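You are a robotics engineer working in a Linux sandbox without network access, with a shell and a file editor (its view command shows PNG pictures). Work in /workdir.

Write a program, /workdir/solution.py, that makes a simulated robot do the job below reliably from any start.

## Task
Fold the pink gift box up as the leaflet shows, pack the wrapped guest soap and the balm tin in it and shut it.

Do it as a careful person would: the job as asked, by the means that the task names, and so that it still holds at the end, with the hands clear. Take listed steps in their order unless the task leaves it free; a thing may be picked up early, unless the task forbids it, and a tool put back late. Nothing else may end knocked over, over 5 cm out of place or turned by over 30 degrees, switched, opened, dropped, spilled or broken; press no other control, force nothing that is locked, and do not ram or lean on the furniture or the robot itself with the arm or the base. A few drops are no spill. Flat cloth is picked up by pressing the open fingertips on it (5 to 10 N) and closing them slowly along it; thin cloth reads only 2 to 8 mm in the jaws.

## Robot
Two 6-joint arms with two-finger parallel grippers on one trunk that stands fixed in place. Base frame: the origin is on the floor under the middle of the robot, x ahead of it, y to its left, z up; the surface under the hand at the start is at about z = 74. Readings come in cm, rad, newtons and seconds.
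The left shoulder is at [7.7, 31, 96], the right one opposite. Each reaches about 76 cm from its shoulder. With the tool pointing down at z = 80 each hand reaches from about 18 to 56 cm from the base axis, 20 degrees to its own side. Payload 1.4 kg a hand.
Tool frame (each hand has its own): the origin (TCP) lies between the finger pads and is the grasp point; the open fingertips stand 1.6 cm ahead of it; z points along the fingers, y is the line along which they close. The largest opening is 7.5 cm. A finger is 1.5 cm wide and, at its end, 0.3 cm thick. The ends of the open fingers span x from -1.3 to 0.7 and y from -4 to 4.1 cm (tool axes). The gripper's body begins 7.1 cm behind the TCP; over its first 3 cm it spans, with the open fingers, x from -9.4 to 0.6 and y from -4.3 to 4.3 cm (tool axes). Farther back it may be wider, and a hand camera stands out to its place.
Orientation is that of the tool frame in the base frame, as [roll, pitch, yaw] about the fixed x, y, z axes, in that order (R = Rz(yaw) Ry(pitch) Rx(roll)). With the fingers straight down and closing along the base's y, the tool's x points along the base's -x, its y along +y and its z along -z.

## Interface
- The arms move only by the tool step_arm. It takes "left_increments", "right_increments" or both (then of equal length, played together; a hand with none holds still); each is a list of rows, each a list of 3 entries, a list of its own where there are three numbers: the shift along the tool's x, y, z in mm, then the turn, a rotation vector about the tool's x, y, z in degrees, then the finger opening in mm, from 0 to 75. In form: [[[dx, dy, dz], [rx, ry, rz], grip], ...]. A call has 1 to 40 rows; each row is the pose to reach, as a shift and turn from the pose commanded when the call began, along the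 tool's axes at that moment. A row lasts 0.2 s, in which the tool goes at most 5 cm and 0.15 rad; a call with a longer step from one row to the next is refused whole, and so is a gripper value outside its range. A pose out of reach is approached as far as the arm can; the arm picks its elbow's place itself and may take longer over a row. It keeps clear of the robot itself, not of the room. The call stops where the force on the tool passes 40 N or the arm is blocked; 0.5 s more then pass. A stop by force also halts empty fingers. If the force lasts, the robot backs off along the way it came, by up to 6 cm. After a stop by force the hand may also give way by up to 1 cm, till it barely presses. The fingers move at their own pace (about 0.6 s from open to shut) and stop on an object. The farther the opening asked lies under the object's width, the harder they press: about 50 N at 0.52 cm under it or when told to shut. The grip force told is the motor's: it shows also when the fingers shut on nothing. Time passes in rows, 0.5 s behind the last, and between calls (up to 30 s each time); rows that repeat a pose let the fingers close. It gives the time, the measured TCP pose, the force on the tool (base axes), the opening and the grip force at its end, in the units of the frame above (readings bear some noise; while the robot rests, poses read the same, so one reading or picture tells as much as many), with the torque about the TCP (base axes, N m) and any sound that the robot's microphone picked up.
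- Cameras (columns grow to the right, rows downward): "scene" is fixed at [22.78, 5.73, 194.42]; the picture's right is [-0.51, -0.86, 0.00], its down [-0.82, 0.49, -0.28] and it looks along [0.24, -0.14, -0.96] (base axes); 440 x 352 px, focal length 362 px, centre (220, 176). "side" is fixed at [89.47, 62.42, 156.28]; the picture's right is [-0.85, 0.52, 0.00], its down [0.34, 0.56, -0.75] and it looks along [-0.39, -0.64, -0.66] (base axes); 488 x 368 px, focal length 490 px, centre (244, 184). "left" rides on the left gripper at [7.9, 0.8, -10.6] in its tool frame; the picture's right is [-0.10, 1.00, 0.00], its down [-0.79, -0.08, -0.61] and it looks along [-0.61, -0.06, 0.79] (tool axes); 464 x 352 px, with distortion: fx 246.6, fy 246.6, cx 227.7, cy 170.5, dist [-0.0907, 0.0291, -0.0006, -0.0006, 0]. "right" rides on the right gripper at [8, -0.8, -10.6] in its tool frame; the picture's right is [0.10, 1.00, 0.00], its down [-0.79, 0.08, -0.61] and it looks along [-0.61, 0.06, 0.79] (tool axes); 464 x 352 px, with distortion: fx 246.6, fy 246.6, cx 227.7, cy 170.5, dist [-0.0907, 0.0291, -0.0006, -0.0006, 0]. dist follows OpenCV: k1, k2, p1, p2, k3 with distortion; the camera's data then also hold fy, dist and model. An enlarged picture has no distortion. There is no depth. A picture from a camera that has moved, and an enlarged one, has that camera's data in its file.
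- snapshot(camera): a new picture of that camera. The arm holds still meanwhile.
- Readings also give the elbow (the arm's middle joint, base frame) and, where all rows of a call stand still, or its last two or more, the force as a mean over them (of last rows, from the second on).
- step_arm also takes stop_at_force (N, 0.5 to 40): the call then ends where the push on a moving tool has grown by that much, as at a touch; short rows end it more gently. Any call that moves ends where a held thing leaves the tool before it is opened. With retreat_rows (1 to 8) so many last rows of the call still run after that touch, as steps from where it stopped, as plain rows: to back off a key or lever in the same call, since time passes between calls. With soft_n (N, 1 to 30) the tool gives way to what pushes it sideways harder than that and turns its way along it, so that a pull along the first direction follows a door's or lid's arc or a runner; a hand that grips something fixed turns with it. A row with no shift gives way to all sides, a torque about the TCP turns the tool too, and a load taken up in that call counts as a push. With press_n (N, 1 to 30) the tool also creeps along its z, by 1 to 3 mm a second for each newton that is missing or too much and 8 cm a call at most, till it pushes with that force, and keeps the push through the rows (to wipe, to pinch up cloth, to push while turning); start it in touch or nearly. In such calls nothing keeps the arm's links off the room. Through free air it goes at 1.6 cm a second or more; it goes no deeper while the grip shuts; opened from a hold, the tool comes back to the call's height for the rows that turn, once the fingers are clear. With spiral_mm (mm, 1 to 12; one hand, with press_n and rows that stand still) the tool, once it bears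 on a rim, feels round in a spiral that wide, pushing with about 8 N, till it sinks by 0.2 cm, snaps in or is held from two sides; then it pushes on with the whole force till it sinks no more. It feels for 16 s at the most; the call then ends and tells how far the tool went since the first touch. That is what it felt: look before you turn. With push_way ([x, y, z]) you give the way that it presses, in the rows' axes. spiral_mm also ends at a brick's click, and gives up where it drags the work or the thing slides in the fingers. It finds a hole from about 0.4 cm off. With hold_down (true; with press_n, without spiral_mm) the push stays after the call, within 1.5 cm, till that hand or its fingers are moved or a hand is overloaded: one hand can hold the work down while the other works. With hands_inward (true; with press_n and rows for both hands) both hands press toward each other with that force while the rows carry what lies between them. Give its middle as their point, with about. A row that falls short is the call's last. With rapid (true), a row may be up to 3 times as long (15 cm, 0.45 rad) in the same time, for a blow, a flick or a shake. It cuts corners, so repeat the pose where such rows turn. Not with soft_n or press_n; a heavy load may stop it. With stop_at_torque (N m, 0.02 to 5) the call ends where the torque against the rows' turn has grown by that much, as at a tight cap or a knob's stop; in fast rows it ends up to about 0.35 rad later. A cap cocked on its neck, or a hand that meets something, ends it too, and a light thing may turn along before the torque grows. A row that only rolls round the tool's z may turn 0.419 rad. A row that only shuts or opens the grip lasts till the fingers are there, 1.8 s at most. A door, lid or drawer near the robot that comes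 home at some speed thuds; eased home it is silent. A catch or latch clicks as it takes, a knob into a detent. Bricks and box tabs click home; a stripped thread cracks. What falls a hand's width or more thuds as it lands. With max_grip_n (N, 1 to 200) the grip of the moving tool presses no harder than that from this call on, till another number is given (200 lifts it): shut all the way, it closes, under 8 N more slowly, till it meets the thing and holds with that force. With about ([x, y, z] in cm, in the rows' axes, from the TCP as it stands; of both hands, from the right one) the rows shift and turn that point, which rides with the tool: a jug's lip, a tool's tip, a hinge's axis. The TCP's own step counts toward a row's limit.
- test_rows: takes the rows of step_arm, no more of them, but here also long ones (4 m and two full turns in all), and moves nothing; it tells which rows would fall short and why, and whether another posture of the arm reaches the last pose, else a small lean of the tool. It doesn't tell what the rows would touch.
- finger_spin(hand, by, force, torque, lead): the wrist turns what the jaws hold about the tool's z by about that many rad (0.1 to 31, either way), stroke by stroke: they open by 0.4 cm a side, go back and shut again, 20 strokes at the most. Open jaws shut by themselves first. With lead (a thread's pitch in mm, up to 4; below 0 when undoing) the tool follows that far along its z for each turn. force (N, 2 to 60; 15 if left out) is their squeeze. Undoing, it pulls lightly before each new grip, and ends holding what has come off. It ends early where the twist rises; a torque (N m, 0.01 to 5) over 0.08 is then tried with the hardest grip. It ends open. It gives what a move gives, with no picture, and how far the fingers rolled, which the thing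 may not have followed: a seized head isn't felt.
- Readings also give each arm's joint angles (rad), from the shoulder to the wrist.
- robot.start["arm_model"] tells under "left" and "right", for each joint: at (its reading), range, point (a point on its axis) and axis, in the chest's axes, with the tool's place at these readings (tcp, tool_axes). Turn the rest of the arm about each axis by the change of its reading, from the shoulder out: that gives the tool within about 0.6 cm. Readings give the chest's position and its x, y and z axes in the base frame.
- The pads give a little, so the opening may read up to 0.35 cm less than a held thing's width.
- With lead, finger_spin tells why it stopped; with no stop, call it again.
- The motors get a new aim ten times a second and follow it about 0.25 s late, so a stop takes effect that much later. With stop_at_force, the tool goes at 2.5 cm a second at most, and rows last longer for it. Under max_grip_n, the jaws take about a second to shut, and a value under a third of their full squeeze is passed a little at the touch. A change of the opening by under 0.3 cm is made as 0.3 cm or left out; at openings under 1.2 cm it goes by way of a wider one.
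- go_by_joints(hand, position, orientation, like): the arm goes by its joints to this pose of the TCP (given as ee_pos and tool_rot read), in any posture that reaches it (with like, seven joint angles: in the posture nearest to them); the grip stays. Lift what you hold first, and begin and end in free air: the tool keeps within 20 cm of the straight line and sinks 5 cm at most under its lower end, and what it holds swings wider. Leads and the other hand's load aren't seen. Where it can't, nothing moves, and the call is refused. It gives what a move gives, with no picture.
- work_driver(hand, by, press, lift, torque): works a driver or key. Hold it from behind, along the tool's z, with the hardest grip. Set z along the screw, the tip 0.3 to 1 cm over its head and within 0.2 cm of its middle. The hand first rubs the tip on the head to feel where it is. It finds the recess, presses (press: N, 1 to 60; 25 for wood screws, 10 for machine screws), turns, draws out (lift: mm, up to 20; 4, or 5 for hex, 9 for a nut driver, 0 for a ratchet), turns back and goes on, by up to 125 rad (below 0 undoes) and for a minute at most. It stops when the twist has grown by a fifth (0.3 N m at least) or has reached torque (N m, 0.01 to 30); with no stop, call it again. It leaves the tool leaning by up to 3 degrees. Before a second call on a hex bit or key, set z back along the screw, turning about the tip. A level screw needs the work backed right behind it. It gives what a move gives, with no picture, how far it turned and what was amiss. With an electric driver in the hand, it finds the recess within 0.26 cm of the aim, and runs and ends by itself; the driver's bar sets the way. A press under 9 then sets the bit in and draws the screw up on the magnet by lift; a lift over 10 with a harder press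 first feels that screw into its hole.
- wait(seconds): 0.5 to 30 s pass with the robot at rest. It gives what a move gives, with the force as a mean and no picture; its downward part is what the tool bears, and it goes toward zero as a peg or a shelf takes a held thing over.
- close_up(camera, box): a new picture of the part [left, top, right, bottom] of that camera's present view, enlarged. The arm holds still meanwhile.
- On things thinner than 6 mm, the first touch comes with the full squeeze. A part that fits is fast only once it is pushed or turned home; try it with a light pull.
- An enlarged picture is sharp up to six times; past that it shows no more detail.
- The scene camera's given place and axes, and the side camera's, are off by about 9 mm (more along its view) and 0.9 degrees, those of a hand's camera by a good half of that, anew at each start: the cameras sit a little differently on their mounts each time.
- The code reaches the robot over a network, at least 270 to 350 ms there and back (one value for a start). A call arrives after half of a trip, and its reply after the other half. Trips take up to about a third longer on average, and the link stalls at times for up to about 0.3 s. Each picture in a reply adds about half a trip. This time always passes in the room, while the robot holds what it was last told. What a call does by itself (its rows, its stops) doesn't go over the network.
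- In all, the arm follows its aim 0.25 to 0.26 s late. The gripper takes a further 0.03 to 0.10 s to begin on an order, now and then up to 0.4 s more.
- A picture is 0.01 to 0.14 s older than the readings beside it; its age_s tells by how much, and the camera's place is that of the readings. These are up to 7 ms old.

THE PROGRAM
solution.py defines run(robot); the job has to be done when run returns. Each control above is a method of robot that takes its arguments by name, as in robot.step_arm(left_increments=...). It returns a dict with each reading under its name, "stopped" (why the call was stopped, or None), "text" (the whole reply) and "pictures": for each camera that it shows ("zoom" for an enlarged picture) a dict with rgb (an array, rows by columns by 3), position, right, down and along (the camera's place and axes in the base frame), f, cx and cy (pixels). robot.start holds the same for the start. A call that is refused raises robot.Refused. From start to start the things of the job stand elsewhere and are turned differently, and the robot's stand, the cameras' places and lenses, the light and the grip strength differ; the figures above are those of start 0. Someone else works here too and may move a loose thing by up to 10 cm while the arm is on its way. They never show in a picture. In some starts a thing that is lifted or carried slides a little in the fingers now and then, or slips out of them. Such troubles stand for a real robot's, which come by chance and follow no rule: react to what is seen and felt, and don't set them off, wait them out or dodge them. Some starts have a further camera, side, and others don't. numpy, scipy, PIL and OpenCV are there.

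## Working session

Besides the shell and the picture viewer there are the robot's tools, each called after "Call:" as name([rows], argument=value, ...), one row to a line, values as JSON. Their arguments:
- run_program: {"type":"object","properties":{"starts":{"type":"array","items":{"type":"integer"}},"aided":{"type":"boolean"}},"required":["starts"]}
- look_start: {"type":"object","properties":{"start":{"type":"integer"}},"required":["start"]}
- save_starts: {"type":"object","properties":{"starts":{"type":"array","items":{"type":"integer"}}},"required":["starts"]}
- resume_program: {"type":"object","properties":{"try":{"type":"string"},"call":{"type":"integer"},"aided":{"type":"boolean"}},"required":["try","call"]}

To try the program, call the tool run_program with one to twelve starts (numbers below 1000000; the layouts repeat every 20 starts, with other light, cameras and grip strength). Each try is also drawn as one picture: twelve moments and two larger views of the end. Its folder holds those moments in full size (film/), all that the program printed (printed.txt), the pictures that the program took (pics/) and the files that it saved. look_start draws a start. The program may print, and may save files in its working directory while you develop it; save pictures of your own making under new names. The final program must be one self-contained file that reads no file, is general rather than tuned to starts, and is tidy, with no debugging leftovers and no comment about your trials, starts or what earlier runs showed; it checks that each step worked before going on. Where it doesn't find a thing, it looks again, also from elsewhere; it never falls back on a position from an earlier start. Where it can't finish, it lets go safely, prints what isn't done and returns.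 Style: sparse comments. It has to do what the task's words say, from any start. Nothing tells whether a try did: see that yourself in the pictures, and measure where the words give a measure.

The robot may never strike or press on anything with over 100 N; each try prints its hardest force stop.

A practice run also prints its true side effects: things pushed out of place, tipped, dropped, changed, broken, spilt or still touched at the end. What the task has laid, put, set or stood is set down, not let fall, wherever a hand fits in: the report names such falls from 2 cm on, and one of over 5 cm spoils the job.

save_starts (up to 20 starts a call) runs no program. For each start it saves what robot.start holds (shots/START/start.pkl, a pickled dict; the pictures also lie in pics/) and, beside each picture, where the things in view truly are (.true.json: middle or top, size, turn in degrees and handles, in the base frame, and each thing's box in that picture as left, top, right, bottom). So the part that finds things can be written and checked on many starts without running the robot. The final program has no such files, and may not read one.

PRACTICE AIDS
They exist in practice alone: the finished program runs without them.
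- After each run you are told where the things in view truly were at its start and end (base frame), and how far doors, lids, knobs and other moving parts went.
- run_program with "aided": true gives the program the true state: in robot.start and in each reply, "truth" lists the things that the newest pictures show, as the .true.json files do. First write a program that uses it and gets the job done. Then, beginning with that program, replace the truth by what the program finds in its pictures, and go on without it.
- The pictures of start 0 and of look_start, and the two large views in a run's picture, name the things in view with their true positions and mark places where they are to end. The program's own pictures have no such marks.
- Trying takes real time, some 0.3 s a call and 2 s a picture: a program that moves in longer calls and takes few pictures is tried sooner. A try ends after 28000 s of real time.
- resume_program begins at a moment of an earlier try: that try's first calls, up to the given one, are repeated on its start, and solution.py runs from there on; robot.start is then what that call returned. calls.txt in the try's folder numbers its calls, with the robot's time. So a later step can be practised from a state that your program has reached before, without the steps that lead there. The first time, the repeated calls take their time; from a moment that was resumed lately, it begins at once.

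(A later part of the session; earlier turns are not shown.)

Call:
run_program(starts=[272,275,276,278,260,274])

```text
start 272: the program ran to its end; ended at 2293 s after 1066 calls; force stops 3, the hardest at 40 N; side effects: none; picture: runs/119_start272/film.png
truly, at the start (base frame, cm): pink gift box middle [24.0, -5.3, 74.1], turned -121.0 degrees; wrapped guest soap middle [25.5, 30.8, 75.4], turned 6.0 degrees; pink gift box inside top [24.4, -5.5, 74.3], turned -121.0 degrees; balm tin middle [34.9, 31.8, 75.3], turned 6.0 degrees; pink gift box left outer wall middle [30.3, 5.2, 74.1], turned to -0.0 degrees (shut 90.0, open 0.0); pink gift box left wall top middle [32.3, 8.4, 74.1], turned to 0.0 degrees (shut 90.0, open 0.0); pink gift box left front ear middle [22.1, 8.7, 74.1], turned to -0.0 degrees (shut 90.0, open 0.0); pink gift box left back ear middle [37.3, -0.5, 74.1], turned to 0.0 degrees (shut 90.0, open 0.0); pink gift box front wall middle [16.3, -0.6, 74.1], turned to 0.0 degrees (shut 90.0, open 0.0); pink gift box back wall middle [31.8, -10.0, 74.1], turned to -0.0 degrees (shut 90.0, open 0.0); pink gift box left inner wall middle [34.2, 11.6, 74.1], turned to 0.0 degrees (shut 90.0, open 0.0); pink gift box left lid wing middle [44.6, -5.8, 74.1], turned to 0.0 degrees (shut 90.0, open 0.0); pink gift box right outer wall middle [17.7, -15.8, 74.1], turned to -0.0 degrees (shut 90.0, open 0.0); pink gift box lid middle [39.4, -14.5, 74.1], turned to -0.0 degrees (shut 90.0, open 0.0); pink gift box right front ear middle [10.7, -10.1, 74.1], turned to -0.0 degrees (shut 90.0, open 0.0); bamboo tray middle [29.7, 31.3, 74.6], turned 6.0 degrees
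truly, at the end (base frame, cm): pink gift box middle [46.2, -4.7, 74.1], turned -71.0 degrees; wrapped guest soap middle [45.0, -2.1, 75.3], turned -71.0 degrees; pink gift box inside top [46.6, -4.6, 74.3], turned -71.0 degrees; balm tin middle [50.8, -8.8, 75.2], turned -42.0 degrees; bamboo tray middle [29.7, 31.3, 74.6], turned 6.0 degrees
truly, parts that move: pink gift box left outer wall turns from 90 (shut) to 0 (open) degrees: -0 at the start, -0 to 93 on the way, 89.6 at the end; pink gift box left wall top turns from 90 (shut) to 0 (open) degrees: 0 at the start, 0 to 99.3 on the way, 87.9 at the end; pink gift box left front ear turns from 90 (shut) to 0 (open) degrees: -0 at the start, -10.6 to 170.5 on the way, 89.5 at the end; pink gift box left back ear turns from 90 (shut) to 0 (open) degrees: 0 at the start, -50.9 to 171.9 on the way, 89.5 at the end; pink gift box front wall turns from 90 (shut) to 0 (open) degrees: 0 at the start, 0 to 141.2 on the way, 89.7 at the end; pink gift box back wall turns from 90 (shut) to 0 (open) degrees: -0 at the start, -0 to 153.4 on the way, 89.3 at the end; pink gift box left inner wall turns from 90 (shut) to 0 (open) degrees: 0 at the start, 0 to 107.4 on the way, 91.5 at the end; pink gift box left lid wing turns from 90 (shut) to 0 (open) degrees: 0 at the start, -0.6 to 6.5 on the way, -0.6 at the end
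Trying again: the tin was not held
Trying again: the tin was not held
Trying again: the tin was not held
Trying again: the tin was not held
Trying again: a move was cut short
Trying again: a move was cut short
Trying again: a move was cut short
Trying again: the tin was not held
Trying again: a move was cut short
Not done: pack (tin) did not work. Still to do: packing the tin, shutting the lid.

start 275: the program ran to its end; ended at 2262 s after 1012 calls; force stops 1, the hardest at 40 N; side effects: none; picture: runs/119_start275/film.png
truly, at the start (base frame, cm): pink gift box middle [27.6, -16.1, 74.1], turned -114.0 degrees; wrapped guest soap middle [40.8, 26.5, 75.4], turned -84.0 degrees; pink gift box inside top [28.0, -16.3, 74.3], turned -114.0 degrees; balm tin middle [41.9, 17.1, 75.3], turned -84.0 degrees; pink gift box left inner wall middle [35.6, 1.8, 74.1], turned to 0.0 degrees (shut 90.0, open 0.0); pink gift box left wall top middle [34.1, -1.5, 74.1], turned to 0.0 degrees (shut 90.0, open 0.0); pink gift box back wall middle [35.9, -19.8, 74.1], turned to -0.0 degrees (shut 90.0, open 0.0); bamboo tray middle [41.3, 22.3, 74.6], turned -84.0 degrees; pink gift box left front ear middle [24.0, -2.4, 74.1], turned to -0.0 degrees (shut 90.0, open 0.0); pink gift box left outer wall middle [32.6, -4.9, 74.1], turned to -0.0 degrees (shut 90.0, open 0.0); pink gift box front wall middle [19.4, -12.4, 74.1], turned to 0.0 degrees (shut 90.0, open 0.0); pink gift box left back ear middle [40.2, -9.7, 74.1], turned to 0.0 degrees (shut 90.0, open 0.0); pink gift box right outer wall middle [22.6, -27.3, 74.1], turned to -0.0 degrees (shut 90.0, open 0.0); pink gift box right back ear middle [31.2, -29.8, 74.1], turned to 0.0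 degrees (shut 90.0, open 0.0); pink gift box right front ear middle [15.0, -22.5, 74.1], turned to -0.0 degrees (shut 90.0, open 0.0); pink gift box lid middle [44.0, -23.5, 74.1], turned to -0.0 degrees (shut 90.0, open 0.0)
truly, at the end (base frame, cm): pink gift box middle [39.9, -15.2, 74.1], turned -103.0 degrees; wrapped guest soap middle [40.3, -12.2, 75.3], turned -103.0 degrees; pink gift box inside top [40.3, -15.3, 74.3], turned -103.0 degrees; balm tin middle [39.0, -19.2, 75.2], turned -116.0 degrees; pink gift box right wall top middle [38.0, -23.5, 81.0], turned to 88.8 degrees (shut 90.0, open 0.0); pink gift box right outer wall middle [37.9, -23.8, 77.6], turned to 89.6 degrees (shut 90.0, open 0.0); pink gift box right front ear middle [34.9, -22.8, 77.4], turned to 89.5 degrees (shut 90.0, open 0.0); pink gift box right back ear middle [41.0, -24.1, 77.4], turned to 89.5 degrees (shut 90.0, open 0.0); pink gift box right inner wall middle [38.1, -23.1, 77.6], turned to 90.6 degrees (shut 90.0, open 0.0); pink gift box right lid wing middle [38.4, -22.8, 78.2], turned to 89.1 degrees (shut 90.0, open 0.0); bamboo tray middle [41.3, 22.3, 74.6], turned -84.0 degrees; pink gift box lid middle [39.9, -15.2, 80.7], turned to 91.5 degrees (shut 90.0, open 0.0); pink gift box back wall middle [45.4, -16.4, 77.6], turned to 90.9 degrees (shut 90.0, open 0.0); pink gift box tuck flap middle [34.7, -14.0, 77.4], turned to 88.1 degrees (shut 90.0, open 0.0); pink gift box front wall middle [34.4, -13.9, 77.5], turned to 89.4 degrees (shut 90.0, open 0.0)
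truly, parts that move: pink gift box left inner wall turns from 90 (shut) to 0 (open) degrees: 0 at the start, 0 to 110.5 on the way, 87.4 at the end; pink gift box left wall top turns from 90 (shut) to 0 (open) degrees: 0 at the start, -0.1 to 99.4 on the way, 92 at the end; pink gift box back wall turns from 90 (shut) to 0 (open) degrees: -0 at the start, -0 to 153.4 on the way, 90.9 at the end; pink gift box left front ear turns from 90 (shut) to 0 (open) degrees: -0 at the start, -16 to 171.8 on the way, 89.5 at the end; pink gift box left outer wall turns from 90 (shut) to 0 (open) degrees: -0 at the start, -0 to 91 on the way, 89.6 at the end; pink gift box front wall turns from 90 (shut) to 0 (open) degrees: 0 at the start, 0 to 143.6 on the way, 89.4 at the end; pink gift box left back ear turns from 90 (shut) to 0 (open) degrees: 0 at the start, -50.2 to 172 on the way, 89.5 at the end; pink gift box right outer wall turns from 90 (shut) to 0 (open) degrees: -0 at the start, -0 to 90.4 on the way, 89.6 at the end
Trying again: a move was cut short
The box is folded, packed and shut.

start 276: the program ran to its end; ended at 2045 s after 948 calls; force stops 0; side effects: none; picture: runs/119_start276/film.png
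truly, at the start (base frame, cm): pink gift box middle [37.0, -4.3, 74.1], turned -55.0 degrees; wrapped guest soap middle [39.6, 35.7, 75.4], turned -132.0 degrees; pink gift box inside top [37.3, -4.1, 74.3], turned -55.0 degrees; balm tin middle [33.3, 28.8, 75.3], turned -132.0 degrees; bamboo tray middle [36.8, 32.6, 74.6], turned -132.0 degrees; pink gift box left inner wall middle [25.7, 11.8, 74.1], turned to 0.0 degrees (shut 90.0, open 0.0); pink gift box left wall top middle [27.8, 8.8, 74.1], turned to 0.0 degrees (shut 90.0, open 0.0); pink gift box left back ear middle [38.0, 9.8, 74.1], turned to 0.0 degrees (shut 90.0, open 0.0); pink gift box left outer wall middle [30.0, 5.7, 74.1], turned to -0.0 degrees (shut 90.0, open 0.0); pink gift box left lid wing middle [45.8, 14.4, 74.1], turned to 0.0 degrees (shut 90.0, open 0.0); pink gift box right front ear middle [36.0, -18.4, 74.1], turned to -0.0 degrees (shut 90.0, open 0.0); pink gift box right inner wall middle [48.3, -20.4, 74.1], turned to 0.0 degrees (shut 90.0, open 0.0); pink gift box right wall top middle [46.2, -17.4, 74.1], turned to 0.0 degrees (shut 90.0, open 0.0); pink gift box left front ear middle [23.4, -0.4, 74.1], turned to -0.0 degrees (shut 90.0, open 0.0); pink gift box right outer wall middle [44.0, -14.3, 74.1], turned to -0.0 degrees (shut 90.0, open 0.0); pink gift box back wall middle [44.4, 0.9, 74.1], turned to -0.0 degrees (shut 90.0, open 0.0)
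truly, at the end (base frame, cm): pink gift box middle [40.0, -14.3, 74.1], turned -100.0 degrees; wrapped guest soap middle [40.2, -11.4, 75.3], turned 170.0 degrees; pink gift box inside top [40.4, -14.3, 74.3], turned -100.0 degrees; balm tin middle [39.4, -18.2, 75.2], turned 139.0 degrees; bamboo tray middle [36.8, 32.6, 74.6], turned -132.0 degrees; pink gift box right wall top middle [38.6, -22.7, 81.0], turned to 89.7 degrees (shut 90.0, open 0.0); pink gift box right outer wall middle [38.6, -23.0, 77.6], turned to 89.6 degrees (shut 90.0, open 0.0); pink gift box right front ear middle [35.5, -22.1, 77.4], turned to 89.5 degrees (shut 90.0, open 0.0); pink gift box right inner wall middle [38.7, -22.3, 77.6], turned to 89.7 degrees (shut 90.0, open 0.0); pink gift box right lid wing middle [38.9, -21.9, 78.2], turned to 89.1 degrees (shut 90.0, open 0.0); pink gift box right back ear middle [41.6, -23.2, 77.4], turned to 89.5 degrees (shut 90.0, open 0.0); pink gift box lid middle [40.1, -14.3, 80.7], turned to 91.5 degrees (shut 90.0, open 0.0); pink gift box front wall middle [34.4, -13.3, 77.5], turned to 89.3 degrees (shut 90.0, open 0.0); pink gift box tuck flap middle [34.7, -13.4, 77.4], turned to 88.1 degrees (shut 90.0, open 0.0); pink gift box back wall middle [45.6, -15.2, 77.6], turned to 90.9 degrees (shut 90.0, open 0.0); pink gift box left wall top middle [41.5, -5.9, 81.0], turned to 89.0 degrees (shut 90.0, open 0.0)
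truly, parts that move: pink gift box left inner wall turns from 90 (shut) to 0 (open) degrees: 0 at the start, 0 to 105.7 on the way, 90.4 at the end; pink gift box left wall top turns from 90 (shut) to 0 (open) degrees: 0 at the start, -0.1 to 99.4 on the way, 89 at the end; pink gift box left back ear turns from 90 (shut) to 0 (open) degrees: 0 at the start, -47.4 to 172 on the way, 89.5 at the end; pink gift box left outer wall turns from 90 (shut) to 0 (open) degrees: -0 at the start, -0 to 91.9 on the way, 89.6 at the end; pink gift box left lid wing turns from 90 (shut) to 0 (open) degrees: 0 at the start, 0 to 170.4 on the way, 89.1 at the end; pink gift box right front ear turns from 90 (shut) to 0 (open) degrees: -0 at the start, -20.8 to 168.5 on the way, 89.5 at the end; pink gift box right inner wall turns from 90 (shut) to 0 (open) degrees: 0 at the start, 0 to 111.4 on the way, 89.7 at the end; pink gift box right wall top turns from 90 (shut) to 0 (open) degrees: 0 at the start, -0.1 to 99.7 on the way, 89.7 at the end
The box is folded, packed and shut.

start 278: the program ran to its end; ended at 2177 s after 980 calls; force stops 0; side effects: none; picture: runs/119_start278/film.png
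truly, at the start (base frame, cm): pink gift box middle [25.5, -18.3, 74.1], turned -125.0 degrees; wrapped guest soap middle [32.4, 16.2, 75.4], turned -171.0 degrees; pink gift box inside top [25.8, -18.5, 74.3], turned -125.0 degrees; balm tin middle [23.1, 14.8, 75.3], turned -171.0 degrees; pink gift box back wall middle [32.9, -23.6, 74.1], turned to -0.0 degrees (shut 90.0, open 0.0); pink gift box lid middle [40.1, -28.7, 74.1], turned to -0.0 degrees (shut 90.0, open 0.0); pink gift box right back ear middle [26.4, -32.4, 74.1], turned to 0.0 degrees (shut 90.0, open 0.0); pink gift box left back ear middle [39.1, -14.5, 74.1], turned to 0.0 degrees (shut 90.0, open 0.0); pink gift box right lid wing middle [34.2, -37.0, 74.1], turned to 0.0 degrees (shut 90.0, open 0.0); pink gift box right outer wall middle [18.4, -28.3, 74.1], turned to -0.0 degrees (shut 90.0, open 0.0); bamboo tray middle [28.3, 15.6, 74.6], turned -171.0 degrees; pink gift box left front ear middle [24.6, -4.2, 74.1], turned to -0.0 degrees (shut 90.0, open 0.0); pink gift box left lid wing middle [46.0, -20.4, 74.1], turned to 0.0 degrees (shut 90.0, open 0.0); pink gift box left outer wall middle [32.6, -8.3, 74.1], turned to -0.0 degrees (shut 90.0, open 0.0); pink gift box left inner wall middle [36.9, -2.3, 74.1], turned to 0.0 degrees (shut 90.0, open 0.0); pink gift box left wall top middle [34.8, -5.3, 74.1], turned to 0.0 degrees (shut 90.0, open 0.0)
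truly, at the end (base frame, cm): pink gift box middle [39.9, -14.5, 74.1], turned -91.0 degrees; wrapped guest soap middle [39.8, -11.6, 75.3], turned 89.0 degrees; pink gift box inside top [40.3, -14.5, 74.3], turned -91.0 degrees; balm tin middle [39.5, -18.4, 75.2], turned -93.0 degrees; pink gift box right wall top middle [39.8, -23.0, 81.0], turned to 90.3 degrees (shut 90.0, open 0.0); pink gift box right outer wall middle [39.8, -23.4, 77.6], turned to 89.6 degrees (shut 90.0, open 0.0); pink gift box right inner wall middle [39.8, -22.6, 77.6], turned to 89.1 degrees (shut 90.0, open 0.0); pink gift box right lid wing middle [40.0, -22.2, 78.2], turned to 89.9 degrees (shut 90.0, open 0.0); pink gift box right back ear middle [42.9, -23.0, 77.4], turned to 89.5 degrees (shut 90.0, open 0.0); pink gift box lid middle [40.0, -14.5, 80.7], turned to 91.5 degrees (shut 90.0, open 0.0); pink gift box front wall middle [34.2, -14.4, 77.5], turned to 89.3 degrees (shut 90.0, open 0.0); pink gift box tuck flap middle [34.6, -14.4, 77.4], turned to 88.1 degrees (shut 90.0, open 0.0); bamboo tray middle [28.3, 15.6, 74.6], turned -171.0 degrees; pink gift box back wall middle [45.5, -14.6, 77.6], turned to 90.9 degrees (shut 90.0, open 0.0)
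truly, parts that move: pink gift box back wall turns from 90 (shut) to 0 (open) degrees: -0 at the start, -0 to 154 on the way, 90.9 at the end; pink gift box lid turns from 90 (shut) to 0 (open) degrees: -0 at the start, -24.1 to 91.5 on the way, 91.5 at the end; pink gift box right back ear turns from 90 (shut) to 0 (open) degrees: 0 at the start, -52.6 to 165 on the way, 89.5 at the end; pink gift box left back ear turns from 90 (shut) to 0 (open) degrees: 0 at the start, -52.6 to 172 on the way, 89.5 at the end; pink gift box right lid wing turns from 90 (shut) to 0 (open) degrees: 0 at the start, -2.7 to 171.4 on the way, 89.9 at the end; pink gift box right outer wall turns from 90 (shut) to 0 (open) degrees: -0 at the start, -0 to 90.4 on the way, 89.6 at the end; pink gift box left front ear turns from 90 (shut) to 0 (open) degrees: -0 at the start, -21.9 to 171.4 on the way, 89.5 at the end; pink gift box left lid wing turns from 90 (shut) to 0 (open) degrees: 0 at the start, -0.2 to 167.5 on the way, 89.1 at the end
The box is folded, packed and shut.

start 260: the program ran to its end; ended at 2514 s after 1129 calls; force stops 0; side effects: none; picture: runs/119_start260/film.png
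truly, at the start (base frame, cm): pink gift box middle [34.4, -16.0, 74.1], turned -79.0 degrees; wrapped guest soap middle [47.0, 21.3, 75.4], turned -112.0 degrees; pink gift box inside top [34.8, -15.9, 74.3], turned -79.0 degrees; balm tin middle [43.5, 12.5, 75.3], turned -112.0 degrees; pink gift box front wall middle [25.5, -17.7, 74.1], turned to 0.0 degrees (shut 90.0, open 0.0); pink gift box right front ear middle [27.7, -28.5, 74.1], turned to -0.0 degrees (shut 90.0, open 0.0); pink gift box left front ear middle [23.6, -6.8, 74.1], turned to -0.0 degrees (shut 90.0, open 0.0); pink gift box right outer wall middle [36.7, -28.0, 74.1], turned to -0.0 degrees (shut 90.0, open 0.0); pink gift box left outer wall middle [32.1, -3.9, 74.1], turned to -0.0 degrees (shut 90.0, open 0.0); pink gift box back wall middle [43.3, -14.3, 74.1], turned to -0.0 degrees (shut 90.0, open 0.0); pink gift box right wall top middle [37.4, -31.7, 74.1], turned to 0.0 degrees (shut 90.0, open 0.0); pink gift box left wall top middle [31.4, -0.3, 74.1], turned to 0.0 degrees (shut 90.0, open 0.0); pink gift box right back ear middle [45.2, -25.1, 74.1], turned to 0.0 degrees (shut 90.0, open 0.0); pink gift box left back ear middle [41.1, -3.5, 74.1], turned to 0.0 degrees (shut 90.0, open 0.0); pink gift box right inner wall middle [38.1, -35.3, 74.1], turned to 0.0 degrees (shut 90.0, open 0.0); pink gift box left inner wall middle [30.7, 3.3, 74.1], turned to 0.0 degrees (shut 90.0, open 0.0)
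truly, at the end (base frame, cm): pink gift box middle [40.5, -13.8, 74.1], turned -100.0 degrees; wrapped guest soap middle [40.9, -11.0, 75.3], turned -101.0 degrees; pink gift box inside top [40.9, -13.9, 74.3], turned -100.0 degrees; balm tin middle [39.7, -17.5, 75.2], turned -161.0 degrees; pink gift box right wall top middle [39.0, -22.2, 81.0], turned to 89.8 degrees (shut 90.0, open 0.0); pink gift box right outer wall middle [39.0, -22.5, 77.6], turned to 89.6 degrees (shut 90.0, open 0.0); pink gift box right front ear middle [35.9, -21.6, 77.4], turned to 89.5 degrees (shut 90.0, open 0.0); pink gift box right inner wall middle [39.1, -21.8, 77.6], turned to 89.6 degrees (shut 90.0, open 0.0); pink gift box right lid wing middle [39.3, -21.5, 78.2], turned to 89.1 degrees (shut 90.0, open 0.0); pink gift box right back ear middle [42.1, -22.7, 77.4], turned to 89.5 degrees (shut 90.0, open 0.0); pink gift box lid middle [40.5, -13.8, 80.7], turned to 91.5 degrees (shut 90.0, open 0.0); pink gift box tuck flap middle [35.2, -12.9, 77.4], turned to 88.1 degrees (shut 90.0, open 0.0); pink gift box front wall middle [34.9, -12.8, 77.5], turned to 89.4 degrees (shut 90.0, open 0.0); pink gift box back wall middle [46.0, -14.8, 77.6], turned to 90.9 degrees (shut 90.0, open 0.0); bamboo tray middle [45.4, 17.4, 74.6], turned -112.0 degrees
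truly, parts that move: pink gift box front wall turns from 90 (shut) to 0 (open) degrees: 0 at the start, 0 to 143.6 on the way, 89.4 at the end; pink gift box right front ear turns from 90 (shut) to 0 (open) degrees: -0 at the start, -16.1 to 167.1 on the way, 89.5 at the end; pink gift box left front ear turns from 90 (shut) to 0 (open) degrees: -0 at the start, -16.1 to 172 on the way, 89.5 at the end; pink gift box right outer wall turns from 90 (shut) to 0 (open) degrees: -0 at the start, -0 to 90.4 on the way, 89.6 at the end; pink gift box left outer wall turns from 90 (shut) to 0 (open) degrees: -0 at the start, -0 to 90.9 on the way, 89.6 at the end; pink gift box back wall turns from 90 (shut) to 0 (open) degrees: -0 at the start, -0 to 151.8 on the way, 90.9 at the end; pink gift box right wall top turns from 90 (shut) to 0 (open) degrees: 0 at the start, 0 to 99.6 on the way, 89.8 at the end; pink gift box left wall top turns from 90 (shut) to 0 (open) degrees: 0 at the start, -0.2 to 99.6 on the way, 92.5 at the end
Trying again: a move was cut short
Trying again: a move was cut short
The box is folded, packed and shut.

start 274: the program ran to its end; ended at 2099 s after 952 calls; force stops 0; side effects: none; picture: runs/119_start274/film.png
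truly, at the start (base frame, cm): pink gift box middle [32.6, -4.4, 74.2], turned -64.0 degrees; wrapped guest soap middle [40.0, 24.5, 75.4], turned 108.0 degrees; pink gift box inside top [33.0, -4.3, 74.3], turned -64.0 degrees; balm tin middle [37.1, 33.4, 75.3], turned 108.0 degrees; pink gift box front wall middle [24.5, -8.4, 74.2], turned to 0.0 degrees (shut 90.0, open 0.0); pink gift box left front ear middle [19.7, 1.5, 74.1], turned to 0.0 degrees (shut 90.0, open 0.0); bamboo tray middle [38.7, 28.5, 74.6], turned 108.0 degrees; pink gift box left outer wall middle [27.2, 6.5, 74.2], turned to 0.0 degrees (shut 90.0, open 0.0); pink gift box left wall top middle [25.5, 9.9, 74.2], turned to 0.0 degrees (shut 90.0, open 0.0); pink gift box left inner wall middle [23.9, 13.2, 74.2], turned to 0.0 degrees (shut 90.0, open 0.0); pink gift box back wall middle [40.7, -0.4, 74.2], turned to 0.1 degrees (shut 90.0, open 0.0); pink gift box left back ear middle [35.7, 9.4, 74.2], turned to -0.0 degrees (shut 90.0, open 0.0); pink gift box right front ear middle [29.5, -18.3, 74.2], turned to -0.0 degrees (shut 90.0, open 0.0); pink gift box right outer wall middle [38.1, -15.4, 74.2], turned to -0.0 degrees (shut 90.0, open 0.0); pink gift box left lid wing middle [44.2, 12.7, 74.2], turned to -0.0 degrees (shut 90.0, open 0.0); pink gift box right back ear middle [45.5, -10.3, 74.2], turned to -0.0 degrees (shut 90.0, open 0.0)
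truly, at the end (base frame, cm): pink gift box middle [39.9, -14.6, 74.1], turned -101.0 degrees; wrapped guest soap middle [40.5, -11.3, 75.3], turned 79.0 degrees; pink gift box inside top [40.3, -14.6, 74.3], turned -101.0 degrees; balm tin middle [39.1, -18.4, 75.2], turned 37.0 degrees; bamboo tray middle [38.7, 28.5, 74.6], turned 108.0 degrees; pink gift box right wall top middle [38.2, -22.9, 81.0], turned to 89.5 degrees (shut 90.0, open 0.0); pink gift box right outer wall middle [38.1, -23.2, 77.6], turned to 89.6 degrees (shut 90.0, open 0.0); pink gift box right front ear middle [35.1, -22.3, 77.4], turned to 89.5 degrees (shut 90.0, open 0.0); pink gift box right back ear middle [41.2, -23.5, 77.4], turned to 89.5 degrees (shut 90.0, open 0.0); pink gift box right inner wall middle [38.3, -22.5, 77.6], turned to 89.9 degrees (shut 90.0, open 0.0); pink gift box right lid wing middle [38.5, -22.2, 78.2], turned to 89.1 degrees (shut 90.0, open 0.0); pink gift box lid middle [39.9, -14.6, 80.7], turned to 91.5 degrees (shut 90.0, open 0.0); pink gift box tuck flap middle [34.6, -13.5, 77.4], turned to 88.1 degrees (shut 90.0, open 0.0); pink gift box front wall middle [34.3, -13.4, 77.5], turned to 89.4 degrees (shut 90.0, open 0.0); pink gift box back wall middle [45.4, -15.7, 77.6], turned to 90.9 degrees (shut 90.0, open 0.0)
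truly, parts that move: pink gift box front wall turns from 90 (shut) to 0 (open) degrees: 0 at the start, 0 to 145.6 on the way, 89.4 at the end; pink gift box left front ear turns from 90 (shut) to 0 (open) degrees: 0 at the start, -20.4 to 168.8 on the way, 89.5 at the end; pink gift box left outer wall turns from 90 (shut) to 0 (open) degrees: 0 at the start, 0 to 91.5 on the way, 89.6 at the end; pink gift box left wall top turns from 90 (shut) to 0 (open) degrees: 0 at the start, 0 to 99.4 on the way, 90.9 at the end; pink gift box left inner wall turns from 90 (shut) to 0 (open) degrees: 0 at the start, 0 to 104.9 on the way, 88.5 at the end; pink gift box back wall turns from 90 (shut) to 0 (open) degrees: 0.1 at the start, 0 to 153.1 on the way, 90.9 at the end; pink gift box left back ear turns from 90 (shut) to 0 (open) degrees: -0 at the start, -50 to 172 on the way, 89.5 at the end; pink gift box right front ear turns from 90 (shut) to 0 (open) degrees: -0 at the start, -20.4 to 165.5 on the way, 89.5 at the end
The box is folded, packed and shut.
```

View /workdir/runs/119_start272/film.png

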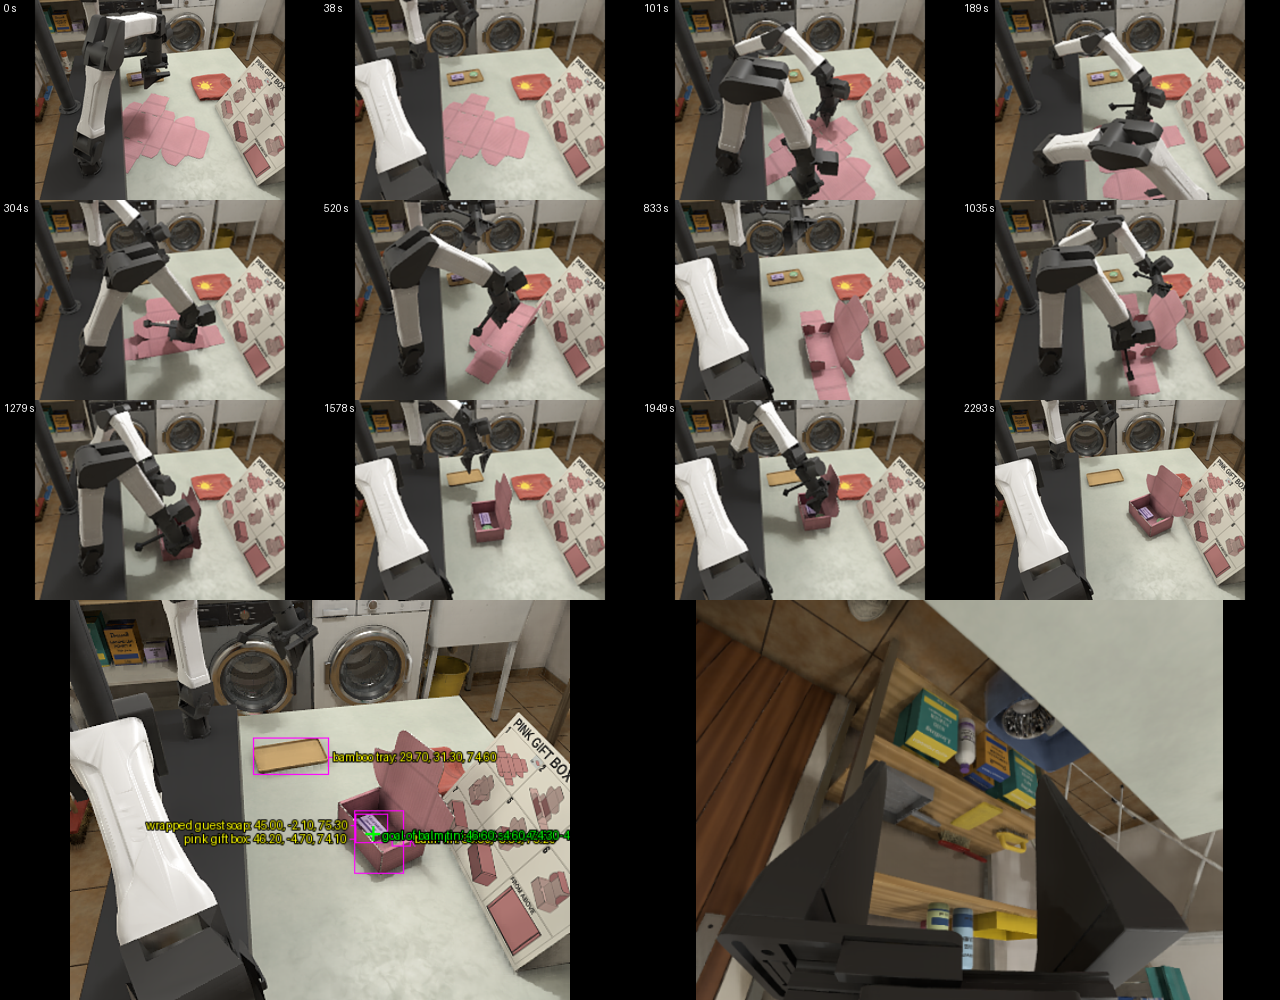

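```bash
cd /workdir && ls runs/119_start272 && ls runs/119_start272/pics | wc -l && tail -5 runs/119_start272/calls.txt | cut -c1-300; grep -n "max_grip_n" runs/119_start272/calls.txt | grep -v "=200\|: 200" | cut -c1-160 | tail -70
```

```text
calls.txt
film
film.png
pics
printed.txt
solution.py
622
1062 2280.3 s snapshot
1063 2280.7 s snapshot
1064 2286.0 s step_arm
1065 2287.2 s step_arm
1066 2292.7 s step_arm
```

```bash
cd /workdir/runs/119_start272 && ls pics | grep png | tail -150 | tr '\n' ' '; awk '{print $1,$2,$4}' calls.txt | sed -n 735,900p | awk '{printf "%s:%s:%s ", $1, $2, substr($3,1,4)}'
```

```text
549_left.png 553_zoom.png 555_zoom.png 585_zoom.png 590_zoom.png 591_right.png 592_left.png 596_zoom.png 598_zoom.png 624_zoom.png 628_zoom.png 629_right.png 630_left.png 633_zoom.png 642_zoom.png 648_zoom.png 649_left.png 650_right.png 652_zoom.png 653_left.png 656_left.png 657_zoom.png 663_zoom.png 665_zoom.png 670_zoom.png 676_zoom.png 677_right.png 678_left.png 681_zoom.png 682_left.png 683_zoom.png 689_zoom.png 690_right.png 691_left.png 693_zoom.png 694_left.png 700_zoom.png 705_zoom.png 709_zoom.png 710_right.png 711_left.png 715_left.png 716_zoom.png 723_zoom.png 725_zoom.png 730_zoom.png 735_zoom.png 736_right.png 737_left.png 739_zoom.png 740_left.png 742_zoom.png 743_left.png 746_zoom.png 747_left.png 750_zoom.png 751_left.png 752_zoom.png 756_zoom.png 757_right.png 758_left.png 760_zoom.png 761_left.png 765_zoom.png 766_left.png 768_zoom.png 769_left.png 773_left.png 776_zoom.png 777_left.png 779_zoom.png 780_left.png 783_zoom.png 784_left.png 787_left.png 789_zoom.png 790_left.png 793_zoom.png 794_left.png 796_zoom.png 797_left.png 801_left.png 802_zoom.png 813_zoom.png 817_zoom.png 818_right.png 819_left.png 821_zoom.png 822_left.png 826_zoom.png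 827_left.png 830_zoom.png 831_left.png 836_left.png 838_zoom.png 839_left.png 841_zoom.png 842_left.png 845_zoom.png 846_left.png 849_left.png 851_zoom.png 852_left.png 855_zoom.png 856_left.png 859_zoom.png 860_left.png 864_left.png 865_zoom.png 875_zoom.png 878_zoom.png 879_right.png 880_left.png 882_zoom.png 883_left.png 889_zoom.png 894_zoom.png 899_zoom.png 900_right.png 901_left.png 905_left.png 908_zoom.png 909_left.png 912_zoom.png 913_left.png 916_zoom.png 917_left.png 919_zoom.png 920_left.png 922_zoom.png 923_left.png 926_left.png 927_zoom.png 938_zoom.png 941_zoom.png 942_right.png 943_left.png 946_zoom.png 947_left.png 953_left.png 954_zoom.png 966_zoom.png 972_zoom.png 973_right.png 974_left.png 977_zoom.png 978_left.png 984_right.png 985_zoom.png 997_zoom.png 735:1628.9:step 736:1629.2:clos 737:1629.7:snap 738:1633.1:step 739:1633.4:clos 740:1633.8:snap 741:1638.5:step 742:1640.0:step 743:1641.2:step 744:1641.6:snap 745:1642.2:clos 746:1644.4:step 747:1646.6:step 748:1651.3:step 749:1652.7:step 750:1653.7:step 751:1655.4:step 752:1659.5:step 753:1661.1:step 754:1662.6:step 755:1663.0:clos 756:1668.8:step 757:1670.0:step 758:1672.7:step 759:1673.1:clos 760:1673.6:snap 761:1674.1:snap 762:1679.3:step 763:1679.7:clos 764:1680.2:snap 765:1686.3:step 766:1687.6:step 767:1690.5:step 768:1690.8:clos 769:1691.3:snap 770:1694.7:step 771:1695.9:step 772:1696.3:clos 773:1696.8:snap 774:1701.2:step 775:1704.2:step 776:1705.4:step 777:1706.7:step 778:1707.1:snap 779:1711.8:step 780:1712.0:clos 781:1712.5:snap 782:1716.3:step 783:1716.7:clos 784:1717.1:snap 785:1720.6:step 786:1721.8:step 787:1722.2:clos 788:1722.6:snap 789:1726.7:step 790:1729.7:step 791:1730.2:snap 792:1734.8:step 793:1735.2:clos 794:1735.7:snap 795:1739.4:step 796:1740.6:step 797:1741.0:clos 798:1741.4:snap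 799:1744.9:step 800:1746.1:step 801:1746.4:clos 802:1746.9:snap 803:1751.5:step 804:1753.0:step 805:1753.3:snap 806:1754.0:clos 807:1756.2:step 808:1758.5:step 809:1763.3:step 810:1764.7:step 811:1765.7:step 812:1767.3:step 813:1771.5:step 814:1773.1:step 815:1774.5:step 816:1774.8:clos 817:1780.7:step 818:1783.4:step 819:1783.7:clos 820:1784.2:snap 821:1784.6:snap 822:1789.8:step 823:1790.2:clos 824:1790.7:snap 825:1797.3:step 826:1798.7:step 827:1804.2:step 828:1806.3:step 829:1807.5:step 830:1807.8:clos 831:1809.9:step 832:1812.1:step 833:1815.1:step 834:1817.5:step 835:1817.8:clos 836:1823.6:step 837:1825.0:step 838:1828.6:step 839:1829.8:step 840:1830.2:clos 841:1830.7:snap 842:1831.1:snap 843:1837.2:step 844:1840.1:step 845:1843.2:step 846:1843.5:snap 847:1850.4:step 848:1850.8:clos 849:1851.3:snap 850:1855.1:step 851:1856.3:step 852:1856.7:clos 853:1857.2:snap 854:1863.1:step 855:1864.3:step 856:1864.7:clos 857:1865.1:snap 858:1871.8:step 859:1872.1:clos 860:1872.5:snap 861:1879.5:step 862:1879.8:clos 863:1880.3:snap 864:1883.8:step 865:1886.8:step 866:1887.1:snap 867:1887.8:clos 868:1890.2:step 869:1891.4:step 870:1893.7:step 871:1898.1:step 872:1899.5:step 873:1900.6:step 874:1902.2:step 875:1906.1:step 876:1907.7:step 877:1909.1:step 878:1909.5:clos 879:1918.8:step 880:1925.9:step 881:1926.3:clos 882:1926.8:snap 883:1927.2:snap 884:1932.3:step 885:1933.5:step 886:1933.9:clos 887:1934.3:snap 888:1941.2:step 889:1945.6:step 890:1948.6:step 891:1949.8:step 892:1950.2:snap 893:1950.8:clos 894:1953.3:step 895:1954.6:step 896:1955.8:step 897:1958.0:step 898:1962.2:step 899:1963.6:step 900:1964.6:step 
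```

```bash
cd /workdir && grep -n "class Gift" -A95 src/30_vision.py | head -150; grep -n "def in_box" -B2 -A25 src/60_moves.py; grep -n "def crowding" -A25 src/60_moves.py; grep -n "def ferry" -A22 src/60_moves.py; grep -n "GRIP_COST\|GRIPS" src/*.py
```

```text
374-
375-
376:def in_box(state, T):
377-    return (abs(apply(inv(box_axes(state)), T[:3, 3])[:2]) < (5.5, 8.5)).all()
378-
379-
380-def crowding(state, T):
381-    """The states that a hand at T keeps clear of: the lid may lean, and the box may stand nearer to a hand outside it."""
382-    toward = T[:2, 3] - place_of(state)[:2]
383-    x, y = place_of(state)[:2] + 2 * toward / (norm(toward) + 0.1) * (not in_box(state, T))
384-    return [state, {**state, 'x': x, 'y': y, 'lid': state['lid'] + 3}]
385-
386-
387-def ferry(pick, place, state):
388-    """Hand poses that take a gift low over the table, over the box's wall and above its berth."""
389-    B = box_axes(state)
390-    start, end = (apply(inv(B), T[:3, 3]) for T in (pick, place))
391-    stops = [start, end]
392-    if start[0] > -6 and not in_box(state, pick):
393-        stops.insert(1, np.array([-1.5, 21 * np.sign(start[1]), 0]))
394-    points = np.concatenate([np.linspace(a, b, 7)[1:] for a, b in zip(stops, stops[1:])])
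395-    points = np.r_[[start], points]
396-    beside = norm(np.maximum(abs(points[:, :2]) - (5.8, 9), 0), axis=1)
397-    points[:, 2] = end[2] + (1.0 if in_box(state, pick) else np.interp(beside, (6, 11), (8.6, 3.6)))
398-    turn = np.degrees(rvec(place[:3, :3] @ pick[:3, :3].T)[2])
399-    return np.array([pose(rz(turn * min(1, i / 6)) @ pick[:3, :3], p) for i, p in enumerate(apply(B, points))])
400-
401-
380:def crowding(state, T):
381-    """The states that a hand at T keeps clear of: the lid may lean, and the box may stand nearer to a hand outside it."""
382-    toward = T[:2, 3] - place_of(state)[:2]
383-    x, y = place_of(state)[:2] + 2 * toward / (norm(toward) + 0.1) * (not in_box(state, T))
384-    return [state, {**state, 'x': x, 'y': y, 'lid': state['lid'] + 3}]
385-
386-
387-def ferry(pick, place, state):
388-    """Hand poses that take a gift low over the table, over the box's wall and above its berth."""
389-    B = box_axes(state)
390-    start, end = (apply(inv(B), T[:3, 3]) for T in (pick, place))
391-    stops = [start, end]
392-    if start[0] > -6 and not in_box(state, pick):
393-        stops.insert(1, np.array([-1.5, 21 * np.sign(start[1]), 0]))
394-    points = np.concatenate([np.linspace(a, b, 7)[1:] for a, b in zip(stops, stops[1:])])
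395-    points = np.r_[[start], points]
396-    beside = norm(np.maximum(abs(points[:, :2]) - (5.8, 9), 0), axis=1)
397-    points[:, 2] = end[2] + (1.0 if in_box(state, pick) else np.interp(beside, (6, 11), (8.6, 3.6)))
398-    turn = np.degrees(rvec(place[:3, :3] @ pick[:3, :3].T)[2])
399-    return np.array([pose(rz(turn * min(1, i / 6)) @ pick[:3, :3], p) for i, p in enumerate(apply(B, points))])
400-
401-
387:def ferry(pick, place, state):
388-    """Hand poses that take a gift low over the table, over the box's wall and above its berth."""
389-    B = box_axes(state)
390-    start, end = (apply(inv(B), T[:3, 3]) for T in (pick, place))
391-    stops = [start, end]
392-    if start[0] > -6 and not in_box(state, pick):
393-        stops.insert(1, np.array([-1.5, 21 * np.sign(start[1]), 0]))
394-    points = np.concatenate([np.linspace(a, b, 7)[1:] for a, b in zip(stops, stops[1:])])
395-    points = np.r_[[start], points]
396-    beside = norm(np.maximum(abs(points[:, :2]) - (5.8, 9), 0), axis=1)
397-    points[:, 2] = end[2] + (1.0 if in_box(state, pick) else np.interp(beside, (6, 11), (8.6, 3.6)))
398-    turn = np.degrees(rvec(place[:3, :3] @ pick[:3, :3].T)[2])
399-    return np.array([pose(rz(turn * min(1, i / 6)) @ pick[:3, :3], p) for i, p in enumerate(apply(B, points))])
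400-
401-
src/60_moves.py:362:        return np.array([self.pose @ pose(rz(turn)) for turn in self.turns])[None] @ GRIPS[:, None]
src/60_moves.py:367:        return np.array([box_axes(state) @ pose(rz(turn), (*self.berth, CARD)) for turn in turns])[None] @ GRIPS[:, None]
src/60_moves.py:371:GRIPS = np.array([pose(rx(roll) @ ry(lean) @ DOWN, (0, 0, 0.4 + 0.6 * sin(abs(lean)) + 2.5 * sin(abs(roll))))
src/60_moves.py:373:GRIP_COST = 0.3 * (TILTS[:, 0] / 36) ** 2 + 0.6 * (TILTS[:, 1] / 10) ** 2
src/80_steps.py:310:        costs = {arm: GRIP_COST + self.grip_costs(arm, gift.picks(), gift, (0, 3, 6)).min(1) for arm in self.rig.arms}
src/80_steps.py:374:        cost, options = GRIP_COST[:, None, None] + first[:, :, None] + last[:, None] + 0.05 * roll ** 2, []
```

```bash
cd /workdir && sed -n 285,375p src/60_moves.py; python - <<'E'
import cv2,numpy as np
d='runs/119_start272/pics/'
names=['653_left','656_left','678_left','682_left','694_left','711_left','715_left','737_left','740_left','743_left','747_left','751_left']
ims=[]
for n in names:
    im=cv2.imread(d+n+'.png'); im=cv2.resize(im,(400,303)); cv2.putText(im,n,(5,20),0,.6,(0,255,255),2); ims.append(im)
cv2.imwrite('/tmp/m.png',np.vstack([np.hstack(ims[i:i+4]) for i in range(0,12,4)]))
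E
```

```text
        poses = [pose(level @ ry(tilt) @ rx(lean) @ rz(90 * flip) @ DOWN, low + grip / 2 * across)
                 for flip in (-1, 1) for lean in range(-40, 41, 8)]
        return Way(poses, [folds], grip, [(push * T[:3, 2], low), (press * top[:3, 2], low + grip * across)], 12)

    lid, tuck = state['lid'], state['tuck']
    ways = [way(lid, tuck, grip=6, off=1.5), way(lid, tuck, grip=6), way(52, 72, 2.4, 0, 6), way(52, 88, 4.2, 0, 6),
            way(52, 102, 5.8, 0, 6), way(52, 114, 6.2, 0, 5.5), way(54, 115, 6.2, 1.5), way(60, 114, 6, 3), way(66, 111, 5, 4)]
    return ways + [way(lid, 95, 0, press, 7, off, False)
                   for lid, press, off in ((68, 4, 0), (80, 7, 0), (91, 10, 0), (93, 13, 0), (89, 1, 0), (88, 0, 2))]


def lid_ways(state):
    """Presses the lid home."""
    angles = [(state['lid'], 0, 1.5), (state['lid'], 0, 0)]
    angles += [(a, force, 0) for a, force in ((76, 4), (84, 6)) if a > state['lid']]
    angles += [(92, 9, 0), (93, 12, 0), (90, 2, 0), (88, 0, 0), (88, 0, 2)]
    return [poke({**state, 'lid': a, 'tuck': 95}, 'lid', (21.8, 0), force, off, 0.5) for a, force, off in angles]


def lower_ways(state, v):
    """Brings the lid down by its tuck, wings inside, so that it stays half shut."""
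    def way(lid, force=0.0, off=0.0):
        return poke({**state, 'lid': lid, 'tuck': state['tuck'] + 2 * force, 'wingL': 85, 'wingR': 85},
                    'tuck', (28.1, v), force, off)

    now = state['lid']
    ways = [way(now, off=1.5), way(now)] + [way(a, 1.8) for a in (15, 30, 45, 60, 75, 87) if a > now + 7]
    return ways + [way(70, 0.6), way(52), way(50, off=1.5)]


# ---------------------------------------------------------------- the gifts
# A gift's pose lies at the middle of its underside, with x along its length.

def gift_evidence(view):
    """A map that is 1 where a view shows neither table, wood, card nor cloth, and one that tells lilac from green."""
    colour, clear = shades(cv2.GaussianBlur(view.rgb, (0, 0), 0.8)), view.hidden == 0
    plain = clear & (abs(colour[..., 1] + 0.02) < 0.1) & (abs(colour[..., 2] + 0.08) < 0.15) & (colour[..., 0] > 4.4)
    light, red, blue = np.moveaxis(colour - np.median(colour[plain if plain.any() else clear], 0), -1, 0)
    odd = np.clip(np.max([light - 0.12, blue - 0.06, -0.06 - red], 0) / 0.06, 0, 1)
    for blob in blobs(clear & (red - blue > 0.2) & (light > -1.2), 1500):
        odd = np.maximum(odd, filled_hull(blob))
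    return (2 * odd * np.clip((0.22 + blue - red) / 0.14, 0, 1) * np.clip((light + 1.3) / 0.3, 0, 1) - 1) * clear, red + blue


class Gift:
    def __init__(self, name, size, berth, turns):
        self.name, self.size, self.berth, self.turns = name, np.array(size), np.array(berth), turns
        self.pose, self.round = None, size[0] == size[1]
        rim = [(cos(a), sin(a), 0) for a in range(0, 360, 15)] if self.round else [(1, 1, 0), (-1, 1, 0), (-1, -1, 0), (1, -1, 0)]
        self.outline = self.size * rim / 2

    def find(self, views, centre, reach, cell):
        """The pose near the centre at which the gift's top fits the views best, and how well, from 0 to 1."""
        axis, half = np.arange(-reach - 6, reach + 6, cell), int(7 / cell)
        top = np.r_[centre[:2], centre[2] + self.size[2]]
        points = top + cuboid(axis, axis, (0,)).reshape(len(axis), -1, 3)
        maps, best = [], (-np.inf, None)
        for view in views:
            evidence, tint = gift_evidence(view)
            wrong = np.clip(((tint if self.round else -tint) - 0.15) / 0.15, 0, 1) * (evidence > 0)
            maps.append(sample(np.float32(evidence - wrong), view.project(points)) * view.shows(points))
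        for yaw in range(0, 1 if self.round else 180, 4):
            outline, score = self.outline @ rz(yaw).T, 0
            for view, image in zip(views, maps):
                lean = (view.T[:3, 3] - top) * min(1.2, self.size[2] / (view.T[2, 3] - top[2]))
                face, whole = (cv2.fillConvexPoly(np.zeros((2 * half + 1,) * 2, np.float32),
                                                  cv2.convexHull(np.int32(16 * (shape[:, 1::-1] / cell + half))), 1, shift=4)
                               for shape in (0.96 * outline, np.r_[outline, outline + lean]))
                ring = cv2.dilate(whole, disc(int(0.8 / cell))) - whole
                score += cv2.filter2D(image, -1, face / face.sum() - ring / ring.sum(), borderType=cv2.BORDER_CONSTANT)
            _, top_score, _, (j, i) = cv2.minMaxLoc(score, np.uint8(norm(points - top, axis=-1) < reach))
            if top_score / 2 / len(views) > best[0]:
                best = top_score / 2 / len(views), pose(rz(yaw), points[i, j] - self.size[2] * UP)
        return best

    def picks(self):
        """Hand poses that grip it where it lies, for each of the grips."""
        return np.array([self.pose @ pose(rz(turn)) for turn in self.turns])[None] @ GRIPS[:, None]

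    def places(self, state):
        """Hand poses that hold it in its berth in the box, for each of the grips."""
        turns = range(0, 360, 90) if len(self.turns) == 2 else self.turns
        return np.array([box_axes(state) @ pose(rz(turn), (*self.berth, CARD)) for turn in turns])[None] @ GRIPS[:, None]


TILTS = cuboid(range(-36, 37, 6), (-10, -5, 0, 5, 10), (0,))
GRIPS = np.array([pose(rx(roll) @ ry(lean) @ DOWN, (0, 0, 0.4 + 0.6 * sin(abs(lean)) + 2.5 * sin(abs(roll))))
                  for lean, roll, _ in TILTS])
GRIP_COST = 0.3 * (TILTS[:, 0] / 36) ** 2 + 0.6 * (TILTS[:, 1] / 10) ** 2
```

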